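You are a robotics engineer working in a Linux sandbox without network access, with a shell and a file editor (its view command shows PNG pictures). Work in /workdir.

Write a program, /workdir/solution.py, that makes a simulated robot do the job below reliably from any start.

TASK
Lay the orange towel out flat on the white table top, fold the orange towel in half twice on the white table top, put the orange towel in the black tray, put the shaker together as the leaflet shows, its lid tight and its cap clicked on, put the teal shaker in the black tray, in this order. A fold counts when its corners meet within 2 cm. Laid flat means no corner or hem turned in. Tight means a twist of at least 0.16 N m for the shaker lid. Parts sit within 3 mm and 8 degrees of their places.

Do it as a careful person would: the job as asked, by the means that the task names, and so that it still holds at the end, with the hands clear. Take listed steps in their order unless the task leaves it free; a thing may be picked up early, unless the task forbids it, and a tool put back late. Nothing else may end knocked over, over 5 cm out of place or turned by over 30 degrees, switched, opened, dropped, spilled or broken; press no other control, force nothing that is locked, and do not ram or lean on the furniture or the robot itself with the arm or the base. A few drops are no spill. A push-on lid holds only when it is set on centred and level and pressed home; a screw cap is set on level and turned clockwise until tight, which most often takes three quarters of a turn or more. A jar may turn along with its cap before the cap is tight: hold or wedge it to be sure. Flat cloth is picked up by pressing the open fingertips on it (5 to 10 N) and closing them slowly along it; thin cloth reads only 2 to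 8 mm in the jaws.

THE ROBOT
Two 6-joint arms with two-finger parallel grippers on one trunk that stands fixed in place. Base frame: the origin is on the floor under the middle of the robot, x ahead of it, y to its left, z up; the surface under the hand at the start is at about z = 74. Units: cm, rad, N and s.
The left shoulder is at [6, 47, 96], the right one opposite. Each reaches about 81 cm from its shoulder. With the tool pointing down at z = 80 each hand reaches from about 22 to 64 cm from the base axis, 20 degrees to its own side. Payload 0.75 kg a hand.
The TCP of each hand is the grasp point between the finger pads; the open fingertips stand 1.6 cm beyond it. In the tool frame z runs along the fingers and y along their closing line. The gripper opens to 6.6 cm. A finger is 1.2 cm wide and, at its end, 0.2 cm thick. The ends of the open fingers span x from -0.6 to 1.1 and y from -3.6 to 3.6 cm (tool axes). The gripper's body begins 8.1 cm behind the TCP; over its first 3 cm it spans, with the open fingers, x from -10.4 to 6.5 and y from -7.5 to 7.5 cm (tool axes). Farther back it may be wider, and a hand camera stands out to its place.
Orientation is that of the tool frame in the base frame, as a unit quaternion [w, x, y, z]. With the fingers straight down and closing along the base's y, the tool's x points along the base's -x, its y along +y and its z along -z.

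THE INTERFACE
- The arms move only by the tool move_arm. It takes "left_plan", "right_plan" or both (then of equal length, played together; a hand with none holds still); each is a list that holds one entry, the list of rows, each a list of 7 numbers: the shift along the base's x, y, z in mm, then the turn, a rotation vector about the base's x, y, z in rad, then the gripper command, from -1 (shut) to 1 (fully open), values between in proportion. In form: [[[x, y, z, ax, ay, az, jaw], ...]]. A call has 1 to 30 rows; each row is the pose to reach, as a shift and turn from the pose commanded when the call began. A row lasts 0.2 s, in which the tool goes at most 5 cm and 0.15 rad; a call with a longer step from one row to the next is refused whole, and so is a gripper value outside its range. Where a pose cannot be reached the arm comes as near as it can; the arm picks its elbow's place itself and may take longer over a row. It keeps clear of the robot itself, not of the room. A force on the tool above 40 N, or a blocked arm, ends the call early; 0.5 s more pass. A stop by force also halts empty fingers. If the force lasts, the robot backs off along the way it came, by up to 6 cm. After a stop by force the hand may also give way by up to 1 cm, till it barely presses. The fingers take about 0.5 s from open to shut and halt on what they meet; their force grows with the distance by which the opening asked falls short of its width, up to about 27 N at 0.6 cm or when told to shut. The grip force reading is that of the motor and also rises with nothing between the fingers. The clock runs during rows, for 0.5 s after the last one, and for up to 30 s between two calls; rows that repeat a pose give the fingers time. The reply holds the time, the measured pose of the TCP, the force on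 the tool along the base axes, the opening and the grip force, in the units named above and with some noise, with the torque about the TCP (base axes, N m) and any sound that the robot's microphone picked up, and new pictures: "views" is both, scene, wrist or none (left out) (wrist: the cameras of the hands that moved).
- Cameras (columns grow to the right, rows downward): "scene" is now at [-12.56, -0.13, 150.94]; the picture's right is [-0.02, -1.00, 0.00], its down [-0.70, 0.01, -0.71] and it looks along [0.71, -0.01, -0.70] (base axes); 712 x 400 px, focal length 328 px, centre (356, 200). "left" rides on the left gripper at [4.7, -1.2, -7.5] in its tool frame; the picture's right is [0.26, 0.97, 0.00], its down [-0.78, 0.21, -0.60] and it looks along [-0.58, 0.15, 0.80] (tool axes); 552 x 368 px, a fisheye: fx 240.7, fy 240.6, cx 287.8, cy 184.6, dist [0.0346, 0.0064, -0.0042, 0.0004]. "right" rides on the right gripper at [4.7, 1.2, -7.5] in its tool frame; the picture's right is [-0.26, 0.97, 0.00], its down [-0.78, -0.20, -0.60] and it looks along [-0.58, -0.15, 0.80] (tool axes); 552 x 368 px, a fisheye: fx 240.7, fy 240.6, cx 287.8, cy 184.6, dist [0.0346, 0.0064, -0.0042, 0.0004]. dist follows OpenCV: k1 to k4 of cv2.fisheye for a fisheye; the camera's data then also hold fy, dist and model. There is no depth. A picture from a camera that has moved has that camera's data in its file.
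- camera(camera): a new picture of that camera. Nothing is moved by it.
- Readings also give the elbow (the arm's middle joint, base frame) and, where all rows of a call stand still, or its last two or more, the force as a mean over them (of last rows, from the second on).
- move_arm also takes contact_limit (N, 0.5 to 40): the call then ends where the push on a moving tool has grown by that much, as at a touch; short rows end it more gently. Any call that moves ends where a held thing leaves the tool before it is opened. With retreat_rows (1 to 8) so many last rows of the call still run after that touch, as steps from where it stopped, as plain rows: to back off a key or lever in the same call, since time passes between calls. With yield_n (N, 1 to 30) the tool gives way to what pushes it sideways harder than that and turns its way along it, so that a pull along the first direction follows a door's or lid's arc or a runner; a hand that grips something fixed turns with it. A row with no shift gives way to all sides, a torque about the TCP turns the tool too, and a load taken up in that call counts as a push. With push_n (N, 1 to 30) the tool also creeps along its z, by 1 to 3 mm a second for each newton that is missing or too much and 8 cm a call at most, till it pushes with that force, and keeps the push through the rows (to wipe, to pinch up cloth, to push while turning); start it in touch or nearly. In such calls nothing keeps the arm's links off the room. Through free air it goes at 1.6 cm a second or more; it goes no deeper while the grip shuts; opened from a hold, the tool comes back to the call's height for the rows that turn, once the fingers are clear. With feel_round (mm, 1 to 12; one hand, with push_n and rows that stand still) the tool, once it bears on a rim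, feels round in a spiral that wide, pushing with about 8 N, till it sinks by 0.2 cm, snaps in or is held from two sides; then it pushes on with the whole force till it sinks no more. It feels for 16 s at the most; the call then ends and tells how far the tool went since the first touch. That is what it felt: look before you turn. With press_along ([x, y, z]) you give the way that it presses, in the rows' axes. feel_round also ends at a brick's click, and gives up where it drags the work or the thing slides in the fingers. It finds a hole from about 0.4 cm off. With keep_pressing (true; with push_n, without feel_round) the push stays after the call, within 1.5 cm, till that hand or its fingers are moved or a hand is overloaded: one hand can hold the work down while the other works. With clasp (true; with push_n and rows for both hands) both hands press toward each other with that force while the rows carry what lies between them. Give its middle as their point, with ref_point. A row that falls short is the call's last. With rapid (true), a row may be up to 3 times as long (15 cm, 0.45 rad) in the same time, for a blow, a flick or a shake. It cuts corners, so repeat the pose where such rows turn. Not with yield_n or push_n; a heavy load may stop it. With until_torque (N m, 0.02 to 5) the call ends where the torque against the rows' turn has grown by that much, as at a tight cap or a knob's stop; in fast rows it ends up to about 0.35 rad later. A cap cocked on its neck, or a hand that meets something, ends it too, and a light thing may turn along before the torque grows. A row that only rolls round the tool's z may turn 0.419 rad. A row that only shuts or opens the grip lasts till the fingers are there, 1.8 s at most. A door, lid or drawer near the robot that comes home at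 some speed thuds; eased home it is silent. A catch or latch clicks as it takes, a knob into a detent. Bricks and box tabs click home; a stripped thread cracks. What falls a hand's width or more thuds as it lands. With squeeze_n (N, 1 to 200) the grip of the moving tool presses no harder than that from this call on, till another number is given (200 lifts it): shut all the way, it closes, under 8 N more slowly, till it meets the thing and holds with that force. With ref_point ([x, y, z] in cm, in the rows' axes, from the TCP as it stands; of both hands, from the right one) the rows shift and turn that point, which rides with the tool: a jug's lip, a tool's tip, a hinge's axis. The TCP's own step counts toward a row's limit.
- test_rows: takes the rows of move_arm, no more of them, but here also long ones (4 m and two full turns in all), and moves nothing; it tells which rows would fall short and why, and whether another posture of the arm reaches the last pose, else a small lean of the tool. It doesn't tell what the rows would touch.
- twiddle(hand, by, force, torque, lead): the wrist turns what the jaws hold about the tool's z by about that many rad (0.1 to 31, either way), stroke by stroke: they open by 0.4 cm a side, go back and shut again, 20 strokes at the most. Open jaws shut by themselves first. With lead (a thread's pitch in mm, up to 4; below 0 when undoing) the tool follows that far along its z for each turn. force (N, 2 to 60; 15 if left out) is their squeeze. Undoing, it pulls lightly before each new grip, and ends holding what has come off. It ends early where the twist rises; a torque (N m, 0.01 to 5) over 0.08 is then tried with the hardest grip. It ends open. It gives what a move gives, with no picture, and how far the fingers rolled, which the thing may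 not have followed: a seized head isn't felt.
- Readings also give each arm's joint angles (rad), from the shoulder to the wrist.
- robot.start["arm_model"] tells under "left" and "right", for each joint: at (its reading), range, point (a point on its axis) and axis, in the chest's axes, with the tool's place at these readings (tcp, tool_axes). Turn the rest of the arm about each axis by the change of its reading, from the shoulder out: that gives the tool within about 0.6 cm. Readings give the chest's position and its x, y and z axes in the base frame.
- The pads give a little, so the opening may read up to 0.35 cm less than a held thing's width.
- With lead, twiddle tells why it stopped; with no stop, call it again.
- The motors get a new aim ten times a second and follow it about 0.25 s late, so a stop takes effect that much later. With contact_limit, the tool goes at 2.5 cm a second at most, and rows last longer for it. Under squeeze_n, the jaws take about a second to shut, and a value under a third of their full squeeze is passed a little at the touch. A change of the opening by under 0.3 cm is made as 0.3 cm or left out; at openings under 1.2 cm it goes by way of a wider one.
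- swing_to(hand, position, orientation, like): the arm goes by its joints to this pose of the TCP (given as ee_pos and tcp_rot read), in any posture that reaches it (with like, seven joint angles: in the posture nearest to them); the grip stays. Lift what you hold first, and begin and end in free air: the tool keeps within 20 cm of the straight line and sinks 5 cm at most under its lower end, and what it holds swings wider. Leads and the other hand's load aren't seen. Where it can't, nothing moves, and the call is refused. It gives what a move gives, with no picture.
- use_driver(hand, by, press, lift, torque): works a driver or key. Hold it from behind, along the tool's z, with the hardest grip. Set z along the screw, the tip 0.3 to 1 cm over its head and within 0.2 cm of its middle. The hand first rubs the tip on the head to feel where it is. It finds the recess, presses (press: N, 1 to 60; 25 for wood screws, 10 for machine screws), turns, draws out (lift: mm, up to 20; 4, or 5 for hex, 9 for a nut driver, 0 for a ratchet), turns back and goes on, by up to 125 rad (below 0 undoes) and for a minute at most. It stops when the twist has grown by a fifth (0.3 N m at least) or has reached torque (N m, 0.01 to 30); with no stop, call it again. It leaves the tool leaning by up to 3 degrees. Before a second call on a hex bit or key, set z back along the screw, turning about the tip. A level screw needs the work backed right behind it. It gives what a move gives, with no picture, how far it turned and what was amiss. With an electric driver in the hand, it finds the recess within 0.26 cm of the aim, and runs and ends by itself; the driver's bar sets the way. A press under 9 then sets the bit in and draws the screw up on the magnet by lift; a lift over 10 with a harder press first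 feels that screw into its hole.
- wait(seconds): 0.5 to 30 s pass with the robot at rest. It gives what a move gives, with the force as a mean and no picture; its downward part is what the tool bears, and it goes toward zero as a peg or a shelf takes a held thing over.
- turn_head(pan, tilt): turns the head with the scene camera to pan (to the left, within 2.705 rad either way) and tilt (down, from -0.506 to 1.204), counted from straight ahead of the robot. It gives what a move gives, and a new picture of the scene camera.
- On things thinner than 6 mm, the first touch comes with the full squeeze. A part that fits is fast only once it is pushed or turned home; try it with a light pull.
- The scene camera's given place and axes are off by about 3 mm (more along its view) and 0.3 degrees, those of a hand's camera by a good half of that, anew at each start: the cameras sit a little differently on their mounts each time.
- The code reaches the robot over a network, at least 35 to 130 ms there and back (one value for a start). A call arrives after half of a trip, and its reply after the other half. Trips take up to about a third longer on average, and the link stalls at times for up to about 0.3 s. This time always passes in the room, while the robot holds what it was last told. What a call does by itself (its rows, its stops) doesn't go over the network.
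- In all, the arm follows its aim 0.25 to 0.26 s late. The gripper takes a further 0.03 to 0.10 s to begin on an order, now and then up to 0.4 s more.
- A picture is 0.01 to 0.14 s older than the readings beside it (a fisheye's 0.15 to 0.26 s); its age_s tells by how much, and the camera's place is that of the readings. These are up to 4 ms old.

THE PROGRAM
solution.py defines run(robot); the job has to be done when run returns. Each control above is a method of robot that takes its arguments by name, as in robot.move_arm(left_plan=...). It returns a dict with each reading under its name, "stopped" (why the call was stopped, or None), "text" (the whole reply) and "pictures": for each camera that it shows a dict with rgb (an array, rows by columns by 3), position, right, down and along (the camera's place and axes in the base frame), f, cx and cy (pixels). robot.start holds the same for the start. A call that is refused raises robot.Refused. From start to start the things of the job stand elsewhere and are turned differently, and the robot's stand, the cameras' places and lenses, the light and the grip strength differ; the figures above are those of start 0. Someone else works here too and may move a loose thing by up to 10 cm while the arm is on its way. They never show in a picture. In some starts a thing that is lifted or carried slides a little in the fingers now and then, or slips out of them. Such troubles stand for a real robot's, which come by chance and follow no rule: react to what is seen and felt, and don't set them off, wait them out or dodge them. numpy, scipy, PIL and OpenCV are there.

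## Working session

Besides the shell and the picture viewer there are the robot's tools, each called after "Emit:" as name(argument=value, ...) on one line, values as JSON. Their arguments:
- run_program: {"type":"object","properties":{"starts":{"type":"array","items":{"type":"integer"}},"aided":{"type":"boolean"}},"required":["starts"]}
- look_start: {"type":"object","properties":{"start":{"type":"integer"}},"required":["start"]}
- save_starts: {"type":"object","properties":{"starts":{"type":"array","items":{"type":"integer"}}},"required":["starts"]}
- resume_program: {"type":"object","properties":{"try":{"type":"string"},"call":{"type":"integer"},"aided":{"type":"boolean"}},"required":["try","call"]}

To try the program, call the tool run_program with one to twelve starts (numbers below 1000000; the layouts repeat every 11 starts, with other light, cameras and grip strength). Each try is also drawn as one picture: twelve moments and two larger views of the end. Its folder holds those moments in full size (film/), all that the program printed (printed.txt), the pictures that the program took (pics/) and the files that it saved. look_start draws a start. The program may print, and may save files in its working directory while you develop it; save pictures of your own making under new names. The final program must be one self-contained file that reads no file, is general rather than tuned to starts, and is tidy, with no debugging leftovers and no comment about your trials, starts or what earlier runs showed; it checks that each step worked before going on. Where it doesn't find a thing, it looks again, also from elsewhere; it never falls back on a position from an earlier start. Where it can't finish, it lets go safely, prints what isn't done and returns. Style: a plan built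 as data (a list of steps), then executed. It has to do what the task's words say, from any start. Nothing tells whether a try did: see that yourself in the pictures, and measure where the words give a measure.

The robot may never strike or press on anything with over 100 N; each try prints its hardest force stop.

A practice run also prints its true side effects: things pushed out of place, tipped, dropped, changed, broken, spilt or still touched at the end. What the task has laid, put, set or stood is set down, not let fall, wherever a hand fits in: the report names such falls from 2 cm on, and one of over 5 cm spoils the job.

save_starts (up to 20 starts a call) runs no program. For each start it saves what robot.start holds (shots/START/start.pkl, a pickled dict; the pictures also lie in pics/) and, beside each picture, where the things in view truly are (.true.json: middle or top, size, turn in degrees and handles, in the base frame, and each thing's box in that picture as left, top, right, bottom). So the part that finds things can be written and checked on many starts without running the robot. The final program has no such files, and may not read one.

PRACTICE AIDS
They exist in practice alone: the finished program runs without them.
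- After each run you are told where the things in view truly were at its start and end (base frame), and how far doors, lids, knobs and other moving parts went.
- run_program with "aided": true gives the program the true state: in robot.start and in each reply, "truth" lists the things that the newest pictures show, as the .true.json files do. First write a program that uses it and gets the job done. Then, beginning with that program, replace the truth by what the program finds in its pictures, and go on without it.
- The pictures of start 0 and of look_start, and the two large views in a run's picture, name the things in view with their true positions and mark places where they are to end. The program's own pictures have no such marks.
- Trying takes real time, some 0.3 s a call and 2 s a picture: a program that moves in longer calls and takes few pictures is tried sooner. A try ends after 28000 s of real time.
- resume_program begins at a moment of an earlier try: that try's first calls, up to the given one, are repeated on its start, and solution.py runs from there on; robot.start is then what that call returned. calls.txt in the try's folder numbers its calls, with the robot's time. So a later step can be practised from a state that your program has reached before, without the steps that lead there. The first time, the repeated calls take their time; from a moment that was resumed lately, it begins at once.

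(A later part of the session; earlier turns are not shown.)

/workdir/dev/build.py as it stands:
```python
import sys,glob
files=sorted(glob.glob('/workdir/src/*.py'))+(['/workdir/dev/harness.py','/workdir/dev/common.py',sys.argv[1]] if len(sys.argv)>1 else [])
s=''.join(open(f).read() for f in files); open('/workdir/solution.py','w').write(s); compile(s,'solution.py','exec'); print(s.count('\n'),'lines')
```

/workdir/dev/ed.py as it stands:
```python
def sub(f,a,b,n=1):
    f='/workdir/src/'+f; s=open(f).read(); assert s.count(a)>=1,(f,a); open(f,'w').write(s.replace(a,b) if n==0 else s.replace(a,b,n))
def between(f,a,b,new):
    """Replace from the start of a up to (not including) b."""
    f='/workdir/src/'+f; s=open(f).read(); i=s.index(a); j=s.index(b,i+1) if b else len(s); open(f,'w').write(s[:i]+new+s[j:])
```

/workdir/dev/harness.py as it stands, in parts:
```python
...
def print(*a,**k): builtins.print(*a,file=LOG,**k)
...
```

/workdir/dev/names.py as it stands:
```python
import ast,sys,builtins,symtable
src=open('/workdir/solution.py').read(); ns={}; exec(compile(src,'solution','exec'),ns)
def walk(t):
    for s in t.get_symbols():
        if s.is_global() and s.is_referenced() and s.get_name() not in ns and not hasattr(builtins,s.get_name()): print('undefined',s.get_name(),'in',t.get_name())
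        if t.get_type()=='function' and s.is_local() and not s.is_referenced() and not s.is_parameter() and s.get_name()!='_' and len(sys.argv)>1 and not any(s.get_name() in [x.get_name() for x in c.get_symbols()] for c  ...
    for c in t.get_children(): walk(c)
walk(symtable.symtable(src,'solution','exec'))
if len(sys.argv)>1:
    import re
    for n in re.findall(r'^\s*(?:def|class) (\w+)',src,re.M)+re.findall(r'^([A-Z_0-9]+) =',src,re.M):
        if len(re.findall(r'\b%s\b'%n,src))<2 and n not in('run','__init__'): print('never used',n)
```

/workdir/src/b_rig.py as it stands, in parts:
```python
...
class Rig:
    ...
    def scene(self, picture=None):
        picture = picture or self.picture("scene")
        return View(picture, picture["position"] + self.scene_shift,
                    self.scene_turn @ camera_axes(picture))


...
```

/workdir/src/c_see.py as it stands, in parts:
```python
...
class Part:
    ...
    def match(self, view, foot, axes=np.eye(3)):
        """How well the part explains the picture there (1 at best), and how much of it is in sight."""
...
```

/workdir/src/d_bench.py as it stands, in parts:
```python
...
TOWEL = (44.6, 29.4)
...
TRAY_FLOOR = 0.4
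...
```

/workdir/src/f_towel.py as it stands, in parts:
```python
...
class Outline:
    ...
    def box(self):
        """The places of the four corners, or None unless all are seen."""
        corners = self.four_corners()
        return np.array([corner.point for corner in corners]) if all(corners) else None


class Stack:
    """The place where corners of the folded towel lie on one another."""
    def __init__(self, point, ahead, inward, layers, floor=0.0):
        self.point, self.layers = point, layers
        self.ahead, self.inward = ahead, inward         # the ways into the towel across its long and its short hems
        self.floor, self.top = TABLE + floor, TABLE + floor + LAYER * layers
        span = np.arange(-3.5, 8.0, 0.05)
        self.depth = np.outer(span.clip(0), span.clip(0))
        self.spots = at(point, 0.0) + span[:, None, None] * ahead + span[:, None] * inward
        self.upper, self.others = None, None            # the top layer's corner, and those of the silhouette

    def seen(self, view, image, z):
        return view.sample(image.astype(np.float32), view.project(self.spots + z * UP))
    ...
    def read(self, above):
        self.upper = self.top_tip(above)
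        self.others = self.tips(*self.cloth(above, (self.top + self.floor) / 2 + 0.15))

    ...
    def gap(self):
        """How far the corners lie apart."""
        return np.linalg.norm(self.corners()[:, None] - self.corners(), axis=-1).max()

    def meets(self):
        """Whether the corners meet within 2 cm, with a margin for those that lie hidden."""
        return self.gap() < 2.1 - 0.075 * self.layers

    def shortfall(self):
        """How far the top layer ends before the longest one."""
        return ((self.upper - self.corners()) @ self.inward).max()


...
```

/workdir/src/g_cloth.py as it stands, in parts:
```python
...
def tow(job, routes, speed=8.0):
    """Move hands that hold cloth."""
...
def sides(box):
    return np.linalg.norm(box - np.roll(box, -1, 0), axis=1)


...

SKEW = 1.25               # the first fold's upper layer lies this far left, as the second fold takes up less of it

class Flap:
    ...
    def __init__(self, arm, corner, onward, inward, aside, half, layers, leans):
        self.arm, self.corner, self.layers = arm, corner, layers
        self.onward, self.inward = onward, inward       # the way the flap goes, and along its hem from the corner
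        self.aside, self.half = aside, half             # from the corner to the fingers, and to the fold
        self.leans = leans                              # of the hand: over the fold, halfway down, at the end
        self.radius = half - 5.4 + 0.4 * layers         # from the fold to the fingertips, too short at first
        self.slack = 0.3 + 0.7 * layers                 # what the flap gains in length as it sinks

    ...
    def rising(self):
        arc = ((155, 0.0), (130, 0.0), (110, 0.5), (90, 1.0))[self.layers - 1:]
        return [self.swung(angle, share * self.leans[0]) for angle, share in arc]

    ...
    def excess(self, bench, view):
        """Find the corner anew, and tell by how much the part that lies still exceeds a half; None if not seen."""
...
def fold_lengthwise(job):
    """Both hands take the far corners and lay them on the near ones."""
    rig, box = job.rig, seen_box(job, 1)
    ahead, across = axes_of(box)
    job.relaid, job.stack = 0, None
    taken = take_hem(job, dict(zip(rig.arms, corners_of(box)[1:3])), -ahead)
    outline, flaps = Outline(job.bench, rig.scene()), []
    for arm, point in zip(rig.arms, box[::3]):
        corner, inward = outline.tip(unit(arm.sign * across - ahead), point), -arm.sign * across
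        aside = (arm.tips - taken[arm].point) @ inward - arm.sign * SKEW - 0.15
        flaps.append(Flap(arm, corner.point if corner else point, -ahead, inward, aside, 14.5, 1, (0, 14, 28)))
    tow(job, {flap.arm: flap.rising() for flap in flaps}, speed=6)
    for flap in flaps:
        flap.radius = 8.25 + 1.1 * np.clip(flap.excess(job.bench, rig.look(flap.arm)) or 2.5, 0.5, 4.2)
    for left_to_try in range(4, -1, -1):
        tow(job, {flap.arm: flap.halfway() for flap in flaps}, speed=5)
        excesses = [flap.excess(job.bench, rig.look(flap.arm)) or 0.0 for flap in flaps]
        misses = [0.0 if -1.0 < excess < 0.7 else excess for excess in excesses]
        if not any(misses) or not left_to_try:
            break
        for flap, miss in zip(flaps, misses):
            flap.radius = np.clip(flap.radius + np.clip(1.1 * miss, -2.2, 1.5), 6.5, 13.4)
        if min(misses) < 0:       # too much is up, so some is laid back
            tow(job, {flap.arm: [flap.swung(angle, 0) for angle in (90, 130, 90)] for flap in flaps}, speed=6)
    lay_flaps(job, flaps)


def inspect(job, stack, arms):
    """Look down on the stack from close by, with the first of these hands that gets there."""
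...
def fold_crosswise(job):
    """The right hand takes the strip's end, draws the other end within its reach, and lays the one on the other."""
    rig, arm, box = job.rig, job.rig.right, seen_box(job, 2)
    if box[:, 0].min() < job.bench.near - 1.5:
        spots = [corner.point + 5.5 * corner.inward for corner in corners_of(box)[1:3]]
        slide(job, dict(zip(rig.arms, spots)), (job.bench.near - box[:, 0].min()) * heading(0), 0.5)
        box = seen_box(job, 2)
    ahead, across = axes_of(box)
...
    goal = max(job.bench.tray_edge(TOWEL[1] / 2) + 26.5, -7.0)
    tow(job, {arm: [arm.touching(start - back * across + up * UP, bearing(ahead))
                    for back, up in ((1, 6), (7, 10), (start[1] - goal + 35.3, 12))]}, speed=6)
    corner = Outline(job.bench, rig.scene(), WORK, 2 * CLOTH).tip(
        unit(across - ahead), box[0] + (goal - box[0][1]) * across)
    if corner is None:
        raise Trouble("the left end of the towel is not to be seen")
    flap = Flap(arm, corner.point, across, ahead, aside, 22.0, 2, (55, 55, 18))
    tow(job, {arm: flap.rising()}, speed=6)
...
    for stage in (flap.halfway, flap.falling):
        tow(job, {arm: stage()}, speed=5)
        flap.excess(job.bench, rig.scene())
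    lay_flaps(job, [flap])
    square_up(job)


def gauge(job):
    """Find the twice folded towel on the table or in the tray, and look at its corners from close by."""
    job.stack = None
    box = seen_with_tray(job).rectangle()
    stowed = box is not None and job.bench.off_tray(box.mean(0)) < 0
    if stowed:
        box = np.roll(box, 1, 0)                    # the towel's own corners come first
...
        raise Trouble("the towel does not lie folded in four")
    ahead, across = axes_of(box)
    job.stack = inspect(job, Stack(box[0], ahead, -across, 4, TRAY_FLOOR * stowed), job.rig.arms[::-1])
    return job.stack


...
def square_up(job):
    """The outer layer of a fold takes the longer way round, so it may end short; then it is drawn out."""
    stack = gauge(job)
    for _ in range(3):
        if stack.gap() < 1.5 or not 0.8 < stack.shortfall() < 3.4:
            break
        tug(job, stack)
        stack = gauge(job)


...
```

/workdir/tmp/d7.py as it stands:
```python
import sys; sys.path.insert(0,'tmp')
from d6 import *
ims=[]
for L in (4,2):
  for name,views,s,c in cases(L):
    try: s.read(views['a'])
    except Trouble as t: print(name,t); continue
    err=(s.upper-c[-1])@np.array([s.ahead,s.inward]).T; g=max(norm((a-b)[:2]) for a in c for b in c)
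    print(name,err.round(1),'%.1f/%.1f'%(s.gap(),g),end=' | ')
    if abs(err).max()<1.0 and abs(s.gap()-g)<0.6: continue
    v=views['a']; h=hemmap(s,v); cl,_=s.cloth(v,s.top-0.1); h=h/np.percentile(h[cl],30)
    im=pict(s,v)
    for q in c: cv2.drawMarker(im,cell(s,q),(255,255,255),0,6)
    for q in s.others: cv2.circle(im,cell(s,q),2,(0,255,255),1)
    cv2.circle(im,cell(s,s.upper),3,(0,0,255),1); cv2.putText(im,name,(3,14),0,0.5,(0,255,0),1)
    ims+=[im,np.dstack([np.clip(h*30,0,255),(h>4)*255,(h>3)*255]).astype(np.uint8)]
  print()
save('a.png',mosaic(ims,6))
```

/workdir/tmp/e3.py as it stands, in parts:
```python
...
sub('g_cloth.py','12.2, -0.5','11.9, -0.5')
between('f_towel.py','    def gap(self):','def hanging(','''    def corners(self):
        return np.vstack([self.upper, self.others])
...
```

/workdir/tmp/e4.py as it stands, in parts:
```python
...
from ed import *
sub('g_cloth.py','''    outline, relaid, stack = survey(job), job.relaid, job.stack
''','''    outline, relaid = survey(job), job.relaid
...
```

```bash
cd /workdir && python3 tmp/f2.py > tmp/f2.txt; python3 - <<'E'
import re,numpy as np
np.set_printoptions(precision=2,suppress=True)
R=[]
for l in open('/workdir/tmp/f2.txt'):
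    m=re.search(r'ex \[(.*)\] rad (\S+) old-K (\S+) new (\S+) Kerr (\S+) (\d+) (\d+) L (\S+) C (\S+) D (\S+)',l)
    if m: R.append([float(x) for x in m.group(1).split(',')]+[float(x) for x in m.groups()[1:]])
R=np.array(R); print(R[:9]); R=R[(R[:,:3]>-8).all(1)&(R[:,7]>=50)]
names=['e1','e2','e3','rad','oldK','new','Kerr']
for tgt,n in ((R[:,10],'C'),(R[:,11],'D'),((R[:,10]+R[:,11])/2,'CD')):
  print(n,'raw',tgt.mean().round(2),tgt.std().round(2),len(tgt))
  for cols in ([3],[3,0],[3,2],[3,1],[3,4],[3,5],[3,6],[3,0,2]):
    X=np.c_[np.ones(len(R)),R[:,cols]-R[:,cols].mean(0)]; b=np.linalg.lstsq(X,tgt,rcond=None)[0]; print('  ',[names[c] for c in cols],b,'res %.2f'%np.sqrt(((X@b-tgt)**2).sum()/(len(R)-len(b))))
print(R[:,:7].mean(0))
E
```

```text
[[ 0.06  5.82  0.94 17.97 -0.2   0.3  -0.3  50.   22.   22.3  -0.2  -1.4 ]
 [-1.37 -9.    0.38 17.45 -0.3  -0.2  -0.1  50.   23.   22.2   1.   -1.3 ]
 [-0.01  6.05  0.4  18.2  -0.7   0.   -0.1  50.   24.   22.4  -0.1  -1.1 ]
 [-0.22  4.78  1.12 16.93 -1.5  -0.4  -0.9  50.   27.   22.1   1.1  -0.3 ]
 [ 0.12  6.15 -0.09 18.3  -1.6  -1.2  -0.4  50.   29.   22.5   1.8   1.4 ]
 [-0.31  2.75  1.24 15.95 -0.8  -0.1  -0.2  50.   30.   22.3  -1.7  -1.3 ]
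 [-0.23  5.79  1.02 17.94 -0.4   0.2  -0.5  50.   31.   22.7   0.7  -3.9 ]
 [-0.01  6.06  1.25 18.21 -1.3   0.3  -1.7  50.   32.   23.2   0.6  -1.  ]
 [ 0.07  6.01  0.2  18.16 -1.3  -0.1  -1.1  50.   33.   22.3   0.8  -0.7 ]]
C raw 0.41 1.03 29
   ['rad'] [0.41 0.92] res 0.75
   ['rad', 'e1'] [ 0.41  0.95 -0.03] res 0.75
   ['rad', 'e3'] [ 0.41  0.86 -0.26] res 0.75
   ['rad', 'e2'] [0.41 0.92 0.03] res 0.76
   ['rad', 'oldK'] [ 0.41  0.8  -0.79] res 0.63
   ['rad', 'new'] [ 0.41  0.88 -0.64] res 0.67
   ['rad', 'Kerr'] [0.41 0.91 0.02] res 0.76
   ['rad', 'e1', 'e3'] [ 0.41  0.89 -0.04 -0.32] res 0.76
D raw -1.11 1.11 29
   ['rad'] [-1.11  0.68] res 1.00
   ['rad', 'e1'] [-1.11  0.73 -0.04] res 1.01
   ['rad', 'e3'] [-1.11  0.57 -0.49] res 0.99
   ['rad', 'e2'] [-1.11  0.69  0.01] res 1.02
   ['rad', 'oldK'] [-1.11  0.54 -0.99] res 0.88
   ['rad', 'new'] [-1.11  0.67 -0.37] res 1.00
   ['rad', 'Kerr'] [-1.11  0.68 -0.  ] res 1.02
   ['rad', 'e1', 'e3'] [-1.11  0.62 -0.06 -0.57] res 1.00
CD raw -0.35 0.97 29
   ['rad'] [-0.35  0.8 ] res 0.74
   ['rad', 'e1'] [-0.35  0.84 -0.04] res 0.75
   ['rad', 'e3'] [-0.35  0.71 -0.38] res 0.74
   ['rad', 'e2'] [-0.35  0.8   0.02] res 0.76
   ['rad', 'oldK'] [-0.35  0.67 -0.89] res 0.60
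   ['rad', 'new'] [-0.35  0.78 -0.51] res 0.71
   ['rad', 'Kerr'] [-0.35  0.8   0.01] res 0.76
   ['rad', 'e1', 'e3'] [-0.35  0.75 -0.05 -0.44] res 0.74
[ 4.15  1.98  0.56 17.92 -0.73 -0.08 -0.46]
```

```bash
cd /workdir && cat > tmp/f3.py <<'E'
import re,glob,numpy as np
np.set_printoptions(precision=2,suppress=True,linewidth=170)
R=[]
for d in sorted(glob.glob('runs/05[67]_start*')):
    log=open(d+'/log.txt').read().split('\n'); K={}
    for i,l in enumerate(log):
        m=re.match(r'     K ([lr]) \[(.*?)\] radius (\S+) excess (\S+)',l)
        if m: K[m.group(1)]=(float(m.group(3)),float(m.group(4)))
        if l.startswith('>> opened') and 'l' in K and 'r' in K:
            nx=next((x for x in log[i+1:] if x.startswith(('>> fold_l','>> spread'))),None); c=np.array(eval(re.search(r'(\[\[.*\]\])',nx).group(1)))
            c0=np.array(eval(re.search(r'(\[\[.*\]\])',[x for x in log[:i] if x.startswith('>> pinch_up')][-1]).group(1)))
            for s,side in (('l',1),('r',-1)):
                idx=[k for k in range(4) if side*c0[k,1]>0]; idx.sort(key=lambda k:c0[k,0]); dd=(c[idx[1]]-c[idx[0]])[:2]
                R.append((side,*K[s],*dd))
            K={}
        if l.startswith('CHECK'): K={}
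R=np.array(R)
for side in (1,-1):
    r=R[R[:,0]==side]; r=r[np.argsort(r[:,2])]; print(side); print(r[:,1:].T); print('mean',r[:,3:].mean(0),'std',r[:,3:].std(0),np.polyfit(r[:,2].clip(-2),r[:,3],1))
E
python3 tmp/f3.py
```

```text
1
[[11.21  8.23 11.58 11.33  9.94 12.46  9.33 12.31 12.87 12.78 12.87 10.9  13.4  11.88 10.61 12.77 13.09 13.4  11.36 12.72 12.05 13.4 ]
 [-0.74 -0.61 -0.49 -0.37 -0.33 -0.31 -0.3  -0.24 -0.23 -0.13 -0.07 -0.04 -0.    0.07  0.07  0.28  0.38  0.48  0.59  0.65  0.66  1.04]
 [ 0.4  -1.4  -0.1   0.3   0.2  -0.2   1.5   0.1  -0.3  -0.1   0.3  -0.1  -0.2   0.6   0.3   0.4   0.2   0.5   0.8   0.8   0.8   0.3 ]
 [ 0.8  -0.4   1.    1.1   1.5   1.    0.6   0.8   0.    0.6   0.1   0.2   0.5   0.7   1.1   0.5   0.6   1.3   0.3   1.2   1.4   1.1 ]]
mean [0.23 0.73] std [0.54 0.48] [0.52 0.22]
-1
[[ 8.06  9.62  9.39  8.8  12.57 10.05 12.87 10.5  12.45 10.05 10.13 12.43 12.87 12.79 11.17 12.62  9.06 12.87 12.87 10.46 11.7  10.36]
 [-0.96 -0.76 -0.56 -0.42 -0.35 -0.19 -0.14 -0.11 -0.07 -0.06 -0.02  0.   -0.    0.07  0.12  0.13  0.21  0.25  0.28  0.3   0.39  0.43]
 [-0.9  -1.4  -1.6   0.9  -0.4  -0.2   0.   -0.2  -0.5  -0.7  -0.4  -0.3  -0.1  -0.4  -0.3  -0.2  -0.3  -0.6  -0.4   0.   -1.3  -0.9 ]
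 [ 0.4   2.    0.8   0.6   1.4   1.1   0.8   1.3   1.1   1.9   1.5   1.3   1.4   1.3   1.2   2.4   1.3   1.8   1.5   1.4   1.6   2.1 ]]
mean [-0.46  1.37] std [0.52 0.47] [ 0.27 -0.45]
```

```bash
cd /workdir && python3 - <<'E'
import sys,re; sys.path.insert(0,'dev')
from ed import *
g='g_cloth.py'; f='f_towel.py'
sub(g,'SKEW = 1.25 ','SKEW = 1.1  ')
sub(g,'arm.sign * SKEW - 0.15','arm.sign * SKEW - 0.25')
sub(g,'-1.0 < excess < 0.7','abs(excess) < 0.7')
sub(g,'self.radius = half - 5.4 + 0.4 * layers         # from the fold to the fingertips, too short at first','self.radius = half - 5.6 + 0.6 * layers         # from the fold to the fingertips')
sub(g,'''    flap.radius = 11.9 + np.clip(flap.excess(job.bench, rig.scene()) or 5.3, 3.8, 6.8)
''','')
sub(g,'''    tow(job, {arm: flap.rising()}, speed=6)
    for stage''','''    tow(job, {arm: flap.rising()}, speed=6)
    for stage''')
sub(g,'''    job.stack = inspect(job, Stack(box[0], ahead, -across, 4, TRAY_FLOOR * stowed), job.rig.arms[::-1])
''','''    job.stack = inspect(job, Stack(box[0], ahead, -across, 4, TRAY_FLOOR * stowed), job.rig.arms[::-1])
    job.stack.halved = stowed or sides(box)[3] < TOWEL[0] / 2 + 1.15
''')
sub(g,'if stack.gap() < 1.5 or not 0.8 < stack.shortfall() < 3.4:','if stack.gap() < 1.5 or not stack.halved or not 0.8 < stack.shortfall() < 4.2:')
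sub(f,'''        self.upper, self.others = None, None            # the top layer's corner, and those of the silhouette
''','''        self.upper, self.others = None, None            # the top layer's corner, and those of the silhouette
        self.halved = True                              # a towel longer than its half hides a layer that ends short
''')
sub(f,'return self.gap() < 2.1','return self.halved and self.gap() < 2.1')
E
sed -n '/^def fold_crosswise/,/^def tug/p' src/g_cloth.py; python3 dev/build.py dev/x20.py; python3 dev/names.py; python3 tmp/d7.py | cut -c1-300
```

```text
def fold_crosswise(job):
    """The right hand takes the strip's end, draws the other end within its reach, and lays the one on the other."""
    rig, arm, box = job.rig, job.rig.right, seen_box(job, 2)
    if box[:, 0].min() < job.bench.near - 1.5:
        spots = [corner.point + 5.5 * corner.inward for corner in corners_of(box)[1:3]]
        slide(job, dict(zip(rig.arms, spots)), (job.bench.near - box[:, 0].min()) * heading(0), 0.5)
        box = seen_box(job, 2)
    ahead, across = axes_of(box)
    taken = take_end(job, corners_of(box)[3], ahead, across, 6.0, 2)
    start, aside = at(arm.tips, TABLE), (arm.tips - taken.point) @ ahead - 0.5
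    goal = max(job.bench.tray_edge(TOWEL[1] / 2) + 26.5, -7.0)
    tow(job, {arm: [arm.touching(start - back * across + up * UP, bearing(ahead))
                    for back, up in ((1, 6), (7, 10), (start[1] - goal + 35.3, 12))]}, speed=6)
    corner = Outline(job.bench, rig.scene(), WORK, 2 * CLOTH).tip(
        unit(across - ahead), box[0] + (goal - box[0][1]) * across)
    if corner is None:
        raise Trouble("the left end of the towel is not to be seen")
    flap = Flap(arm, corner.point, across, ahead, aside, 22.0, 2, (55, 55, 18))
    tow(job, {arm: flap.rising()}, speed=6)
    for stage in (flap.halfway, flap.falling):
        tow(job, {arm: stage()}, speed=5)
        flap.excess(job.bench, rig.scene())
    lay_flaps(job, [flap])
    square_up(job)


def gauge(job):
    """Find the twice folded towel on the table or in the tray, and look at its corners from close by."""
    job.stack = None
    box = seen_with_tray(job).rectangle()
    stowed = box is not None and job.bench.off_tray(box.mean(0)) < 0
    if stowed:
        box = np.roll(box, 1, 0)                    # the towel's own corners come first
    if not measures(box, (13.0, 18.5), (19.5, 27.0)):
        raise Trouble("the towel does not lie folded in four")
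    ahead, across = axes_of(box)
    job.stack = inspect(job, Stack(box[0], ahead, -across, 4, TRAY_FLOOR * stowed), job.rig.arms[::-1])
    job.stack.halved = stowed or sides(box)[3] < TOWEL[0] / 2 + 1.15
    return job.stack


def tug(job, stack):
2810 lines
undefined x in top
undefined y in top
undefined z in top
undefined way in top
22f2l [0.3 0.2] 1.2/1.1 | 22f3r [-0.1  0.1] 1.6/1.3 | 23f2l [-0.   0.1] 1.1/2.6 | 23f3r [-0.3 -0.2] 1.1/2.7 | 24f3r [0.1 0.7] 4.7/3.2 | 27f3r [-0.1 -0.2] 1.9/1.7 | 28f2l [-0.1 -0.1] 1.6/1.6 | 29f2l [-0.5 -0. ] 1.1/1.2 | 29f3r [-0.2  0.5] 1.7/1.6 | 30f2l [-0.3  0.5] 3.3/3.0 | 30f3r [ 0.4 -0.1] 3.3/3.
22f1l [0.7 0. ] 1.1/0.8 | 22f1r [ 0.3 -0.5] 1.3/1.4 | 23f1l [ 0.4 -0.1] 0.3/4.7 | 23f1r [-2.9  1.6] 3.4/3.5 | 23f1l [ 0.3 -0.5] 1.1/0.6 | 23f1r [ 0.1 -0. ] 1.8/1.8 | 24f1l [ 0.3 -0.2] 1.2/1.0 | 24f1r [0.4 0.5] 0.8/0.6 | 26f1l [0.3 0. ] 0.4/4.6 | 26f1r [0.3 0.2] 0.5/0.3 | 27f1l [-0.2 -0.1] 0.1/0.8 | 
```

```bash
cd /workdir; ls; wc -l src/*.py solution.py; python3 dev/names.py
```

```text
__pycache__
bak
dev
pics
runs
shots
solution.py
src
start0
tmp
   162 src/a_core.py
   410 src/b_rig.py
   232 src/c_see.py
   230 src/d_bench.py
   197 src/e_parts.py
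   220 src/f_towel.py
   625 src/g_cloth.py
   419 src/h_shaker.py
   110 src/i_plan.py
  2810 solution.py
  5415 total
undefined x in top
undefined y in top
undefined z in top
undefined way in top
```

```bash
cd /workdir; cat dev/tugx.py dev/x20m.py > dev/x20.py; python3 dev/build.py dev/x20.py; python3 -c "import ast;ast.parse(open('solution.py').read())"; cat dev/x20m.py; cat src/i_plan.py
```

```text
2810 lines
def main(robot):
    LIMIT[0]=2250; whole(Job(Spy(robot)))


# ---------------------------------------------------------------- the plan

class Job:
    """The robot, the bench, and how far the work has got."""

    def __init__(self, robot):
        self.rig = Rig(robot)
        self.bench = Bench(self.rig)
        self.twists = {}          # arm: how far its hand is turned against the corner that it holds
        self.relaid = 0           # how often in a row the towel was laid anew from a hem
        self.stack = None         # the corners of the twice folded towel, as last seen
        self.held = None          # the part in the left hand, its foot and its axes in the tool frame
        self.fitted = []
        self.mouth = None         # the bottle's mouth in the frame of the right hand, which holds it
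        self.eye = None           # the bearing that the ring's eye is to have
        self.empty = None         # how bright the empty bottle's floor looks
        self.screwed = 0.0        # how far the lid has been turned
        self.twist = 0.0          # the twist that it took in the end

    def loose(self):
        return [part for part in PARTS if part not in self.fitted]


def parts_found(job):
    find_loose(job)
    return all(part in job.bench.places for part in PARTS)


def has_room(job):
    return parts_found(job) and not in_the_way(job.bench, PARTS, 0.5)


def drop_part(job):
    """Stand the part that the left hand still holds on the table, and open that hand."""
    rig, arm = job.rig, job.rig.left
    if job.held and holds(arm, job.held[0]):
        set_aside(job)
    job.held = None
    rig.grip([arm], FULL_OPENING, rows=4)
    job.bench.rise(arm)


# A step is tried until its check holds, and `tidy` frees the hands after a try that broke off.
# If a failed try has also undone the step before, the work goes back to the step numbered `back`.
Step = collections.namedtuple("Step", "name do check tidy tries back", defaults=(4, None))


def fitting(part):
    return Step(f"put the {part.name} in its place", functools.partial(fit, part=part),
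                functools.partial(sits, part=part), drop_part)


PLAN = [
    Step("find the table, the tray and the parts", calibrate, parts_found, drop_part, 2),
    Step("clear a stretch of the table", make_room, has_room, drop_part, 12),
    Step("lay the towel out flat", spread, is_flat, drop_cloth, 20),
    Step("fold the towel lengthwise", fold_lengthwise, is_strip, drop_cloth, 8, back=1),
    Step("fold the towel crosswise", fold_crosswise, is_folded, drop_cloth, 6, back=1),
    Step("put the towel in the tray", stow_towel, towel_in_tray, drop_cloth, 4, back=1),
    Step("stand the bottle within reach of both hands", stand_bottle, at_site, drop_part),
    fitting(BALL),
    fitting(RING),
    fitting(STRAINER),
    fitting(LID),
    Step("screw the lid tight", screw_lid, lid_is_tight, drop_part, 3),
    fitting(CAP),
    Step("put the shaker in the tray", stow_shaker, shaker_in_tray, drop_shaker, 3),
]


def attempt(job, *actions):
    """Do these in turn; give what the last one tells, or None if one of them breaks off."""
    try:
        return [action(job) for action in actions][-1]
    except (Trouble, LookupError, ValueError, cv2.error) as trouble:       # also a picture that makes no sense
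        print(f"trouble: {trouble}")
        return None


def execute(job, plan, index=0):
    """Work through the plan; give the steps that are not done."""
    tried = collections.Counter()
    while index < len(plan) and tried[index] < plan[index].tries:
        step = plan[index]
        tried[index] += 1
        if attempt(job, step.do, step.check):
            print(f"done: {step.name}")
            index += 1
        else:
            attempt(job, step.tidy)
            if step.back is not None and not attempt(job, plan[index - 1].check):
                index = step.back
    return plan[index:]


def clear_hands(job):
    job.bench.park(job.rig.left)
    if has_bottle(job):
        release_bottle(job)
    job.bench.park(job.rig.right)


def run(robot):
    job = Job(robot)
    left_over = execute(job, PLAN)
    attempt(job, clear_hands)
    for step in left_over:
        print(f"not done: {step.name}")
```

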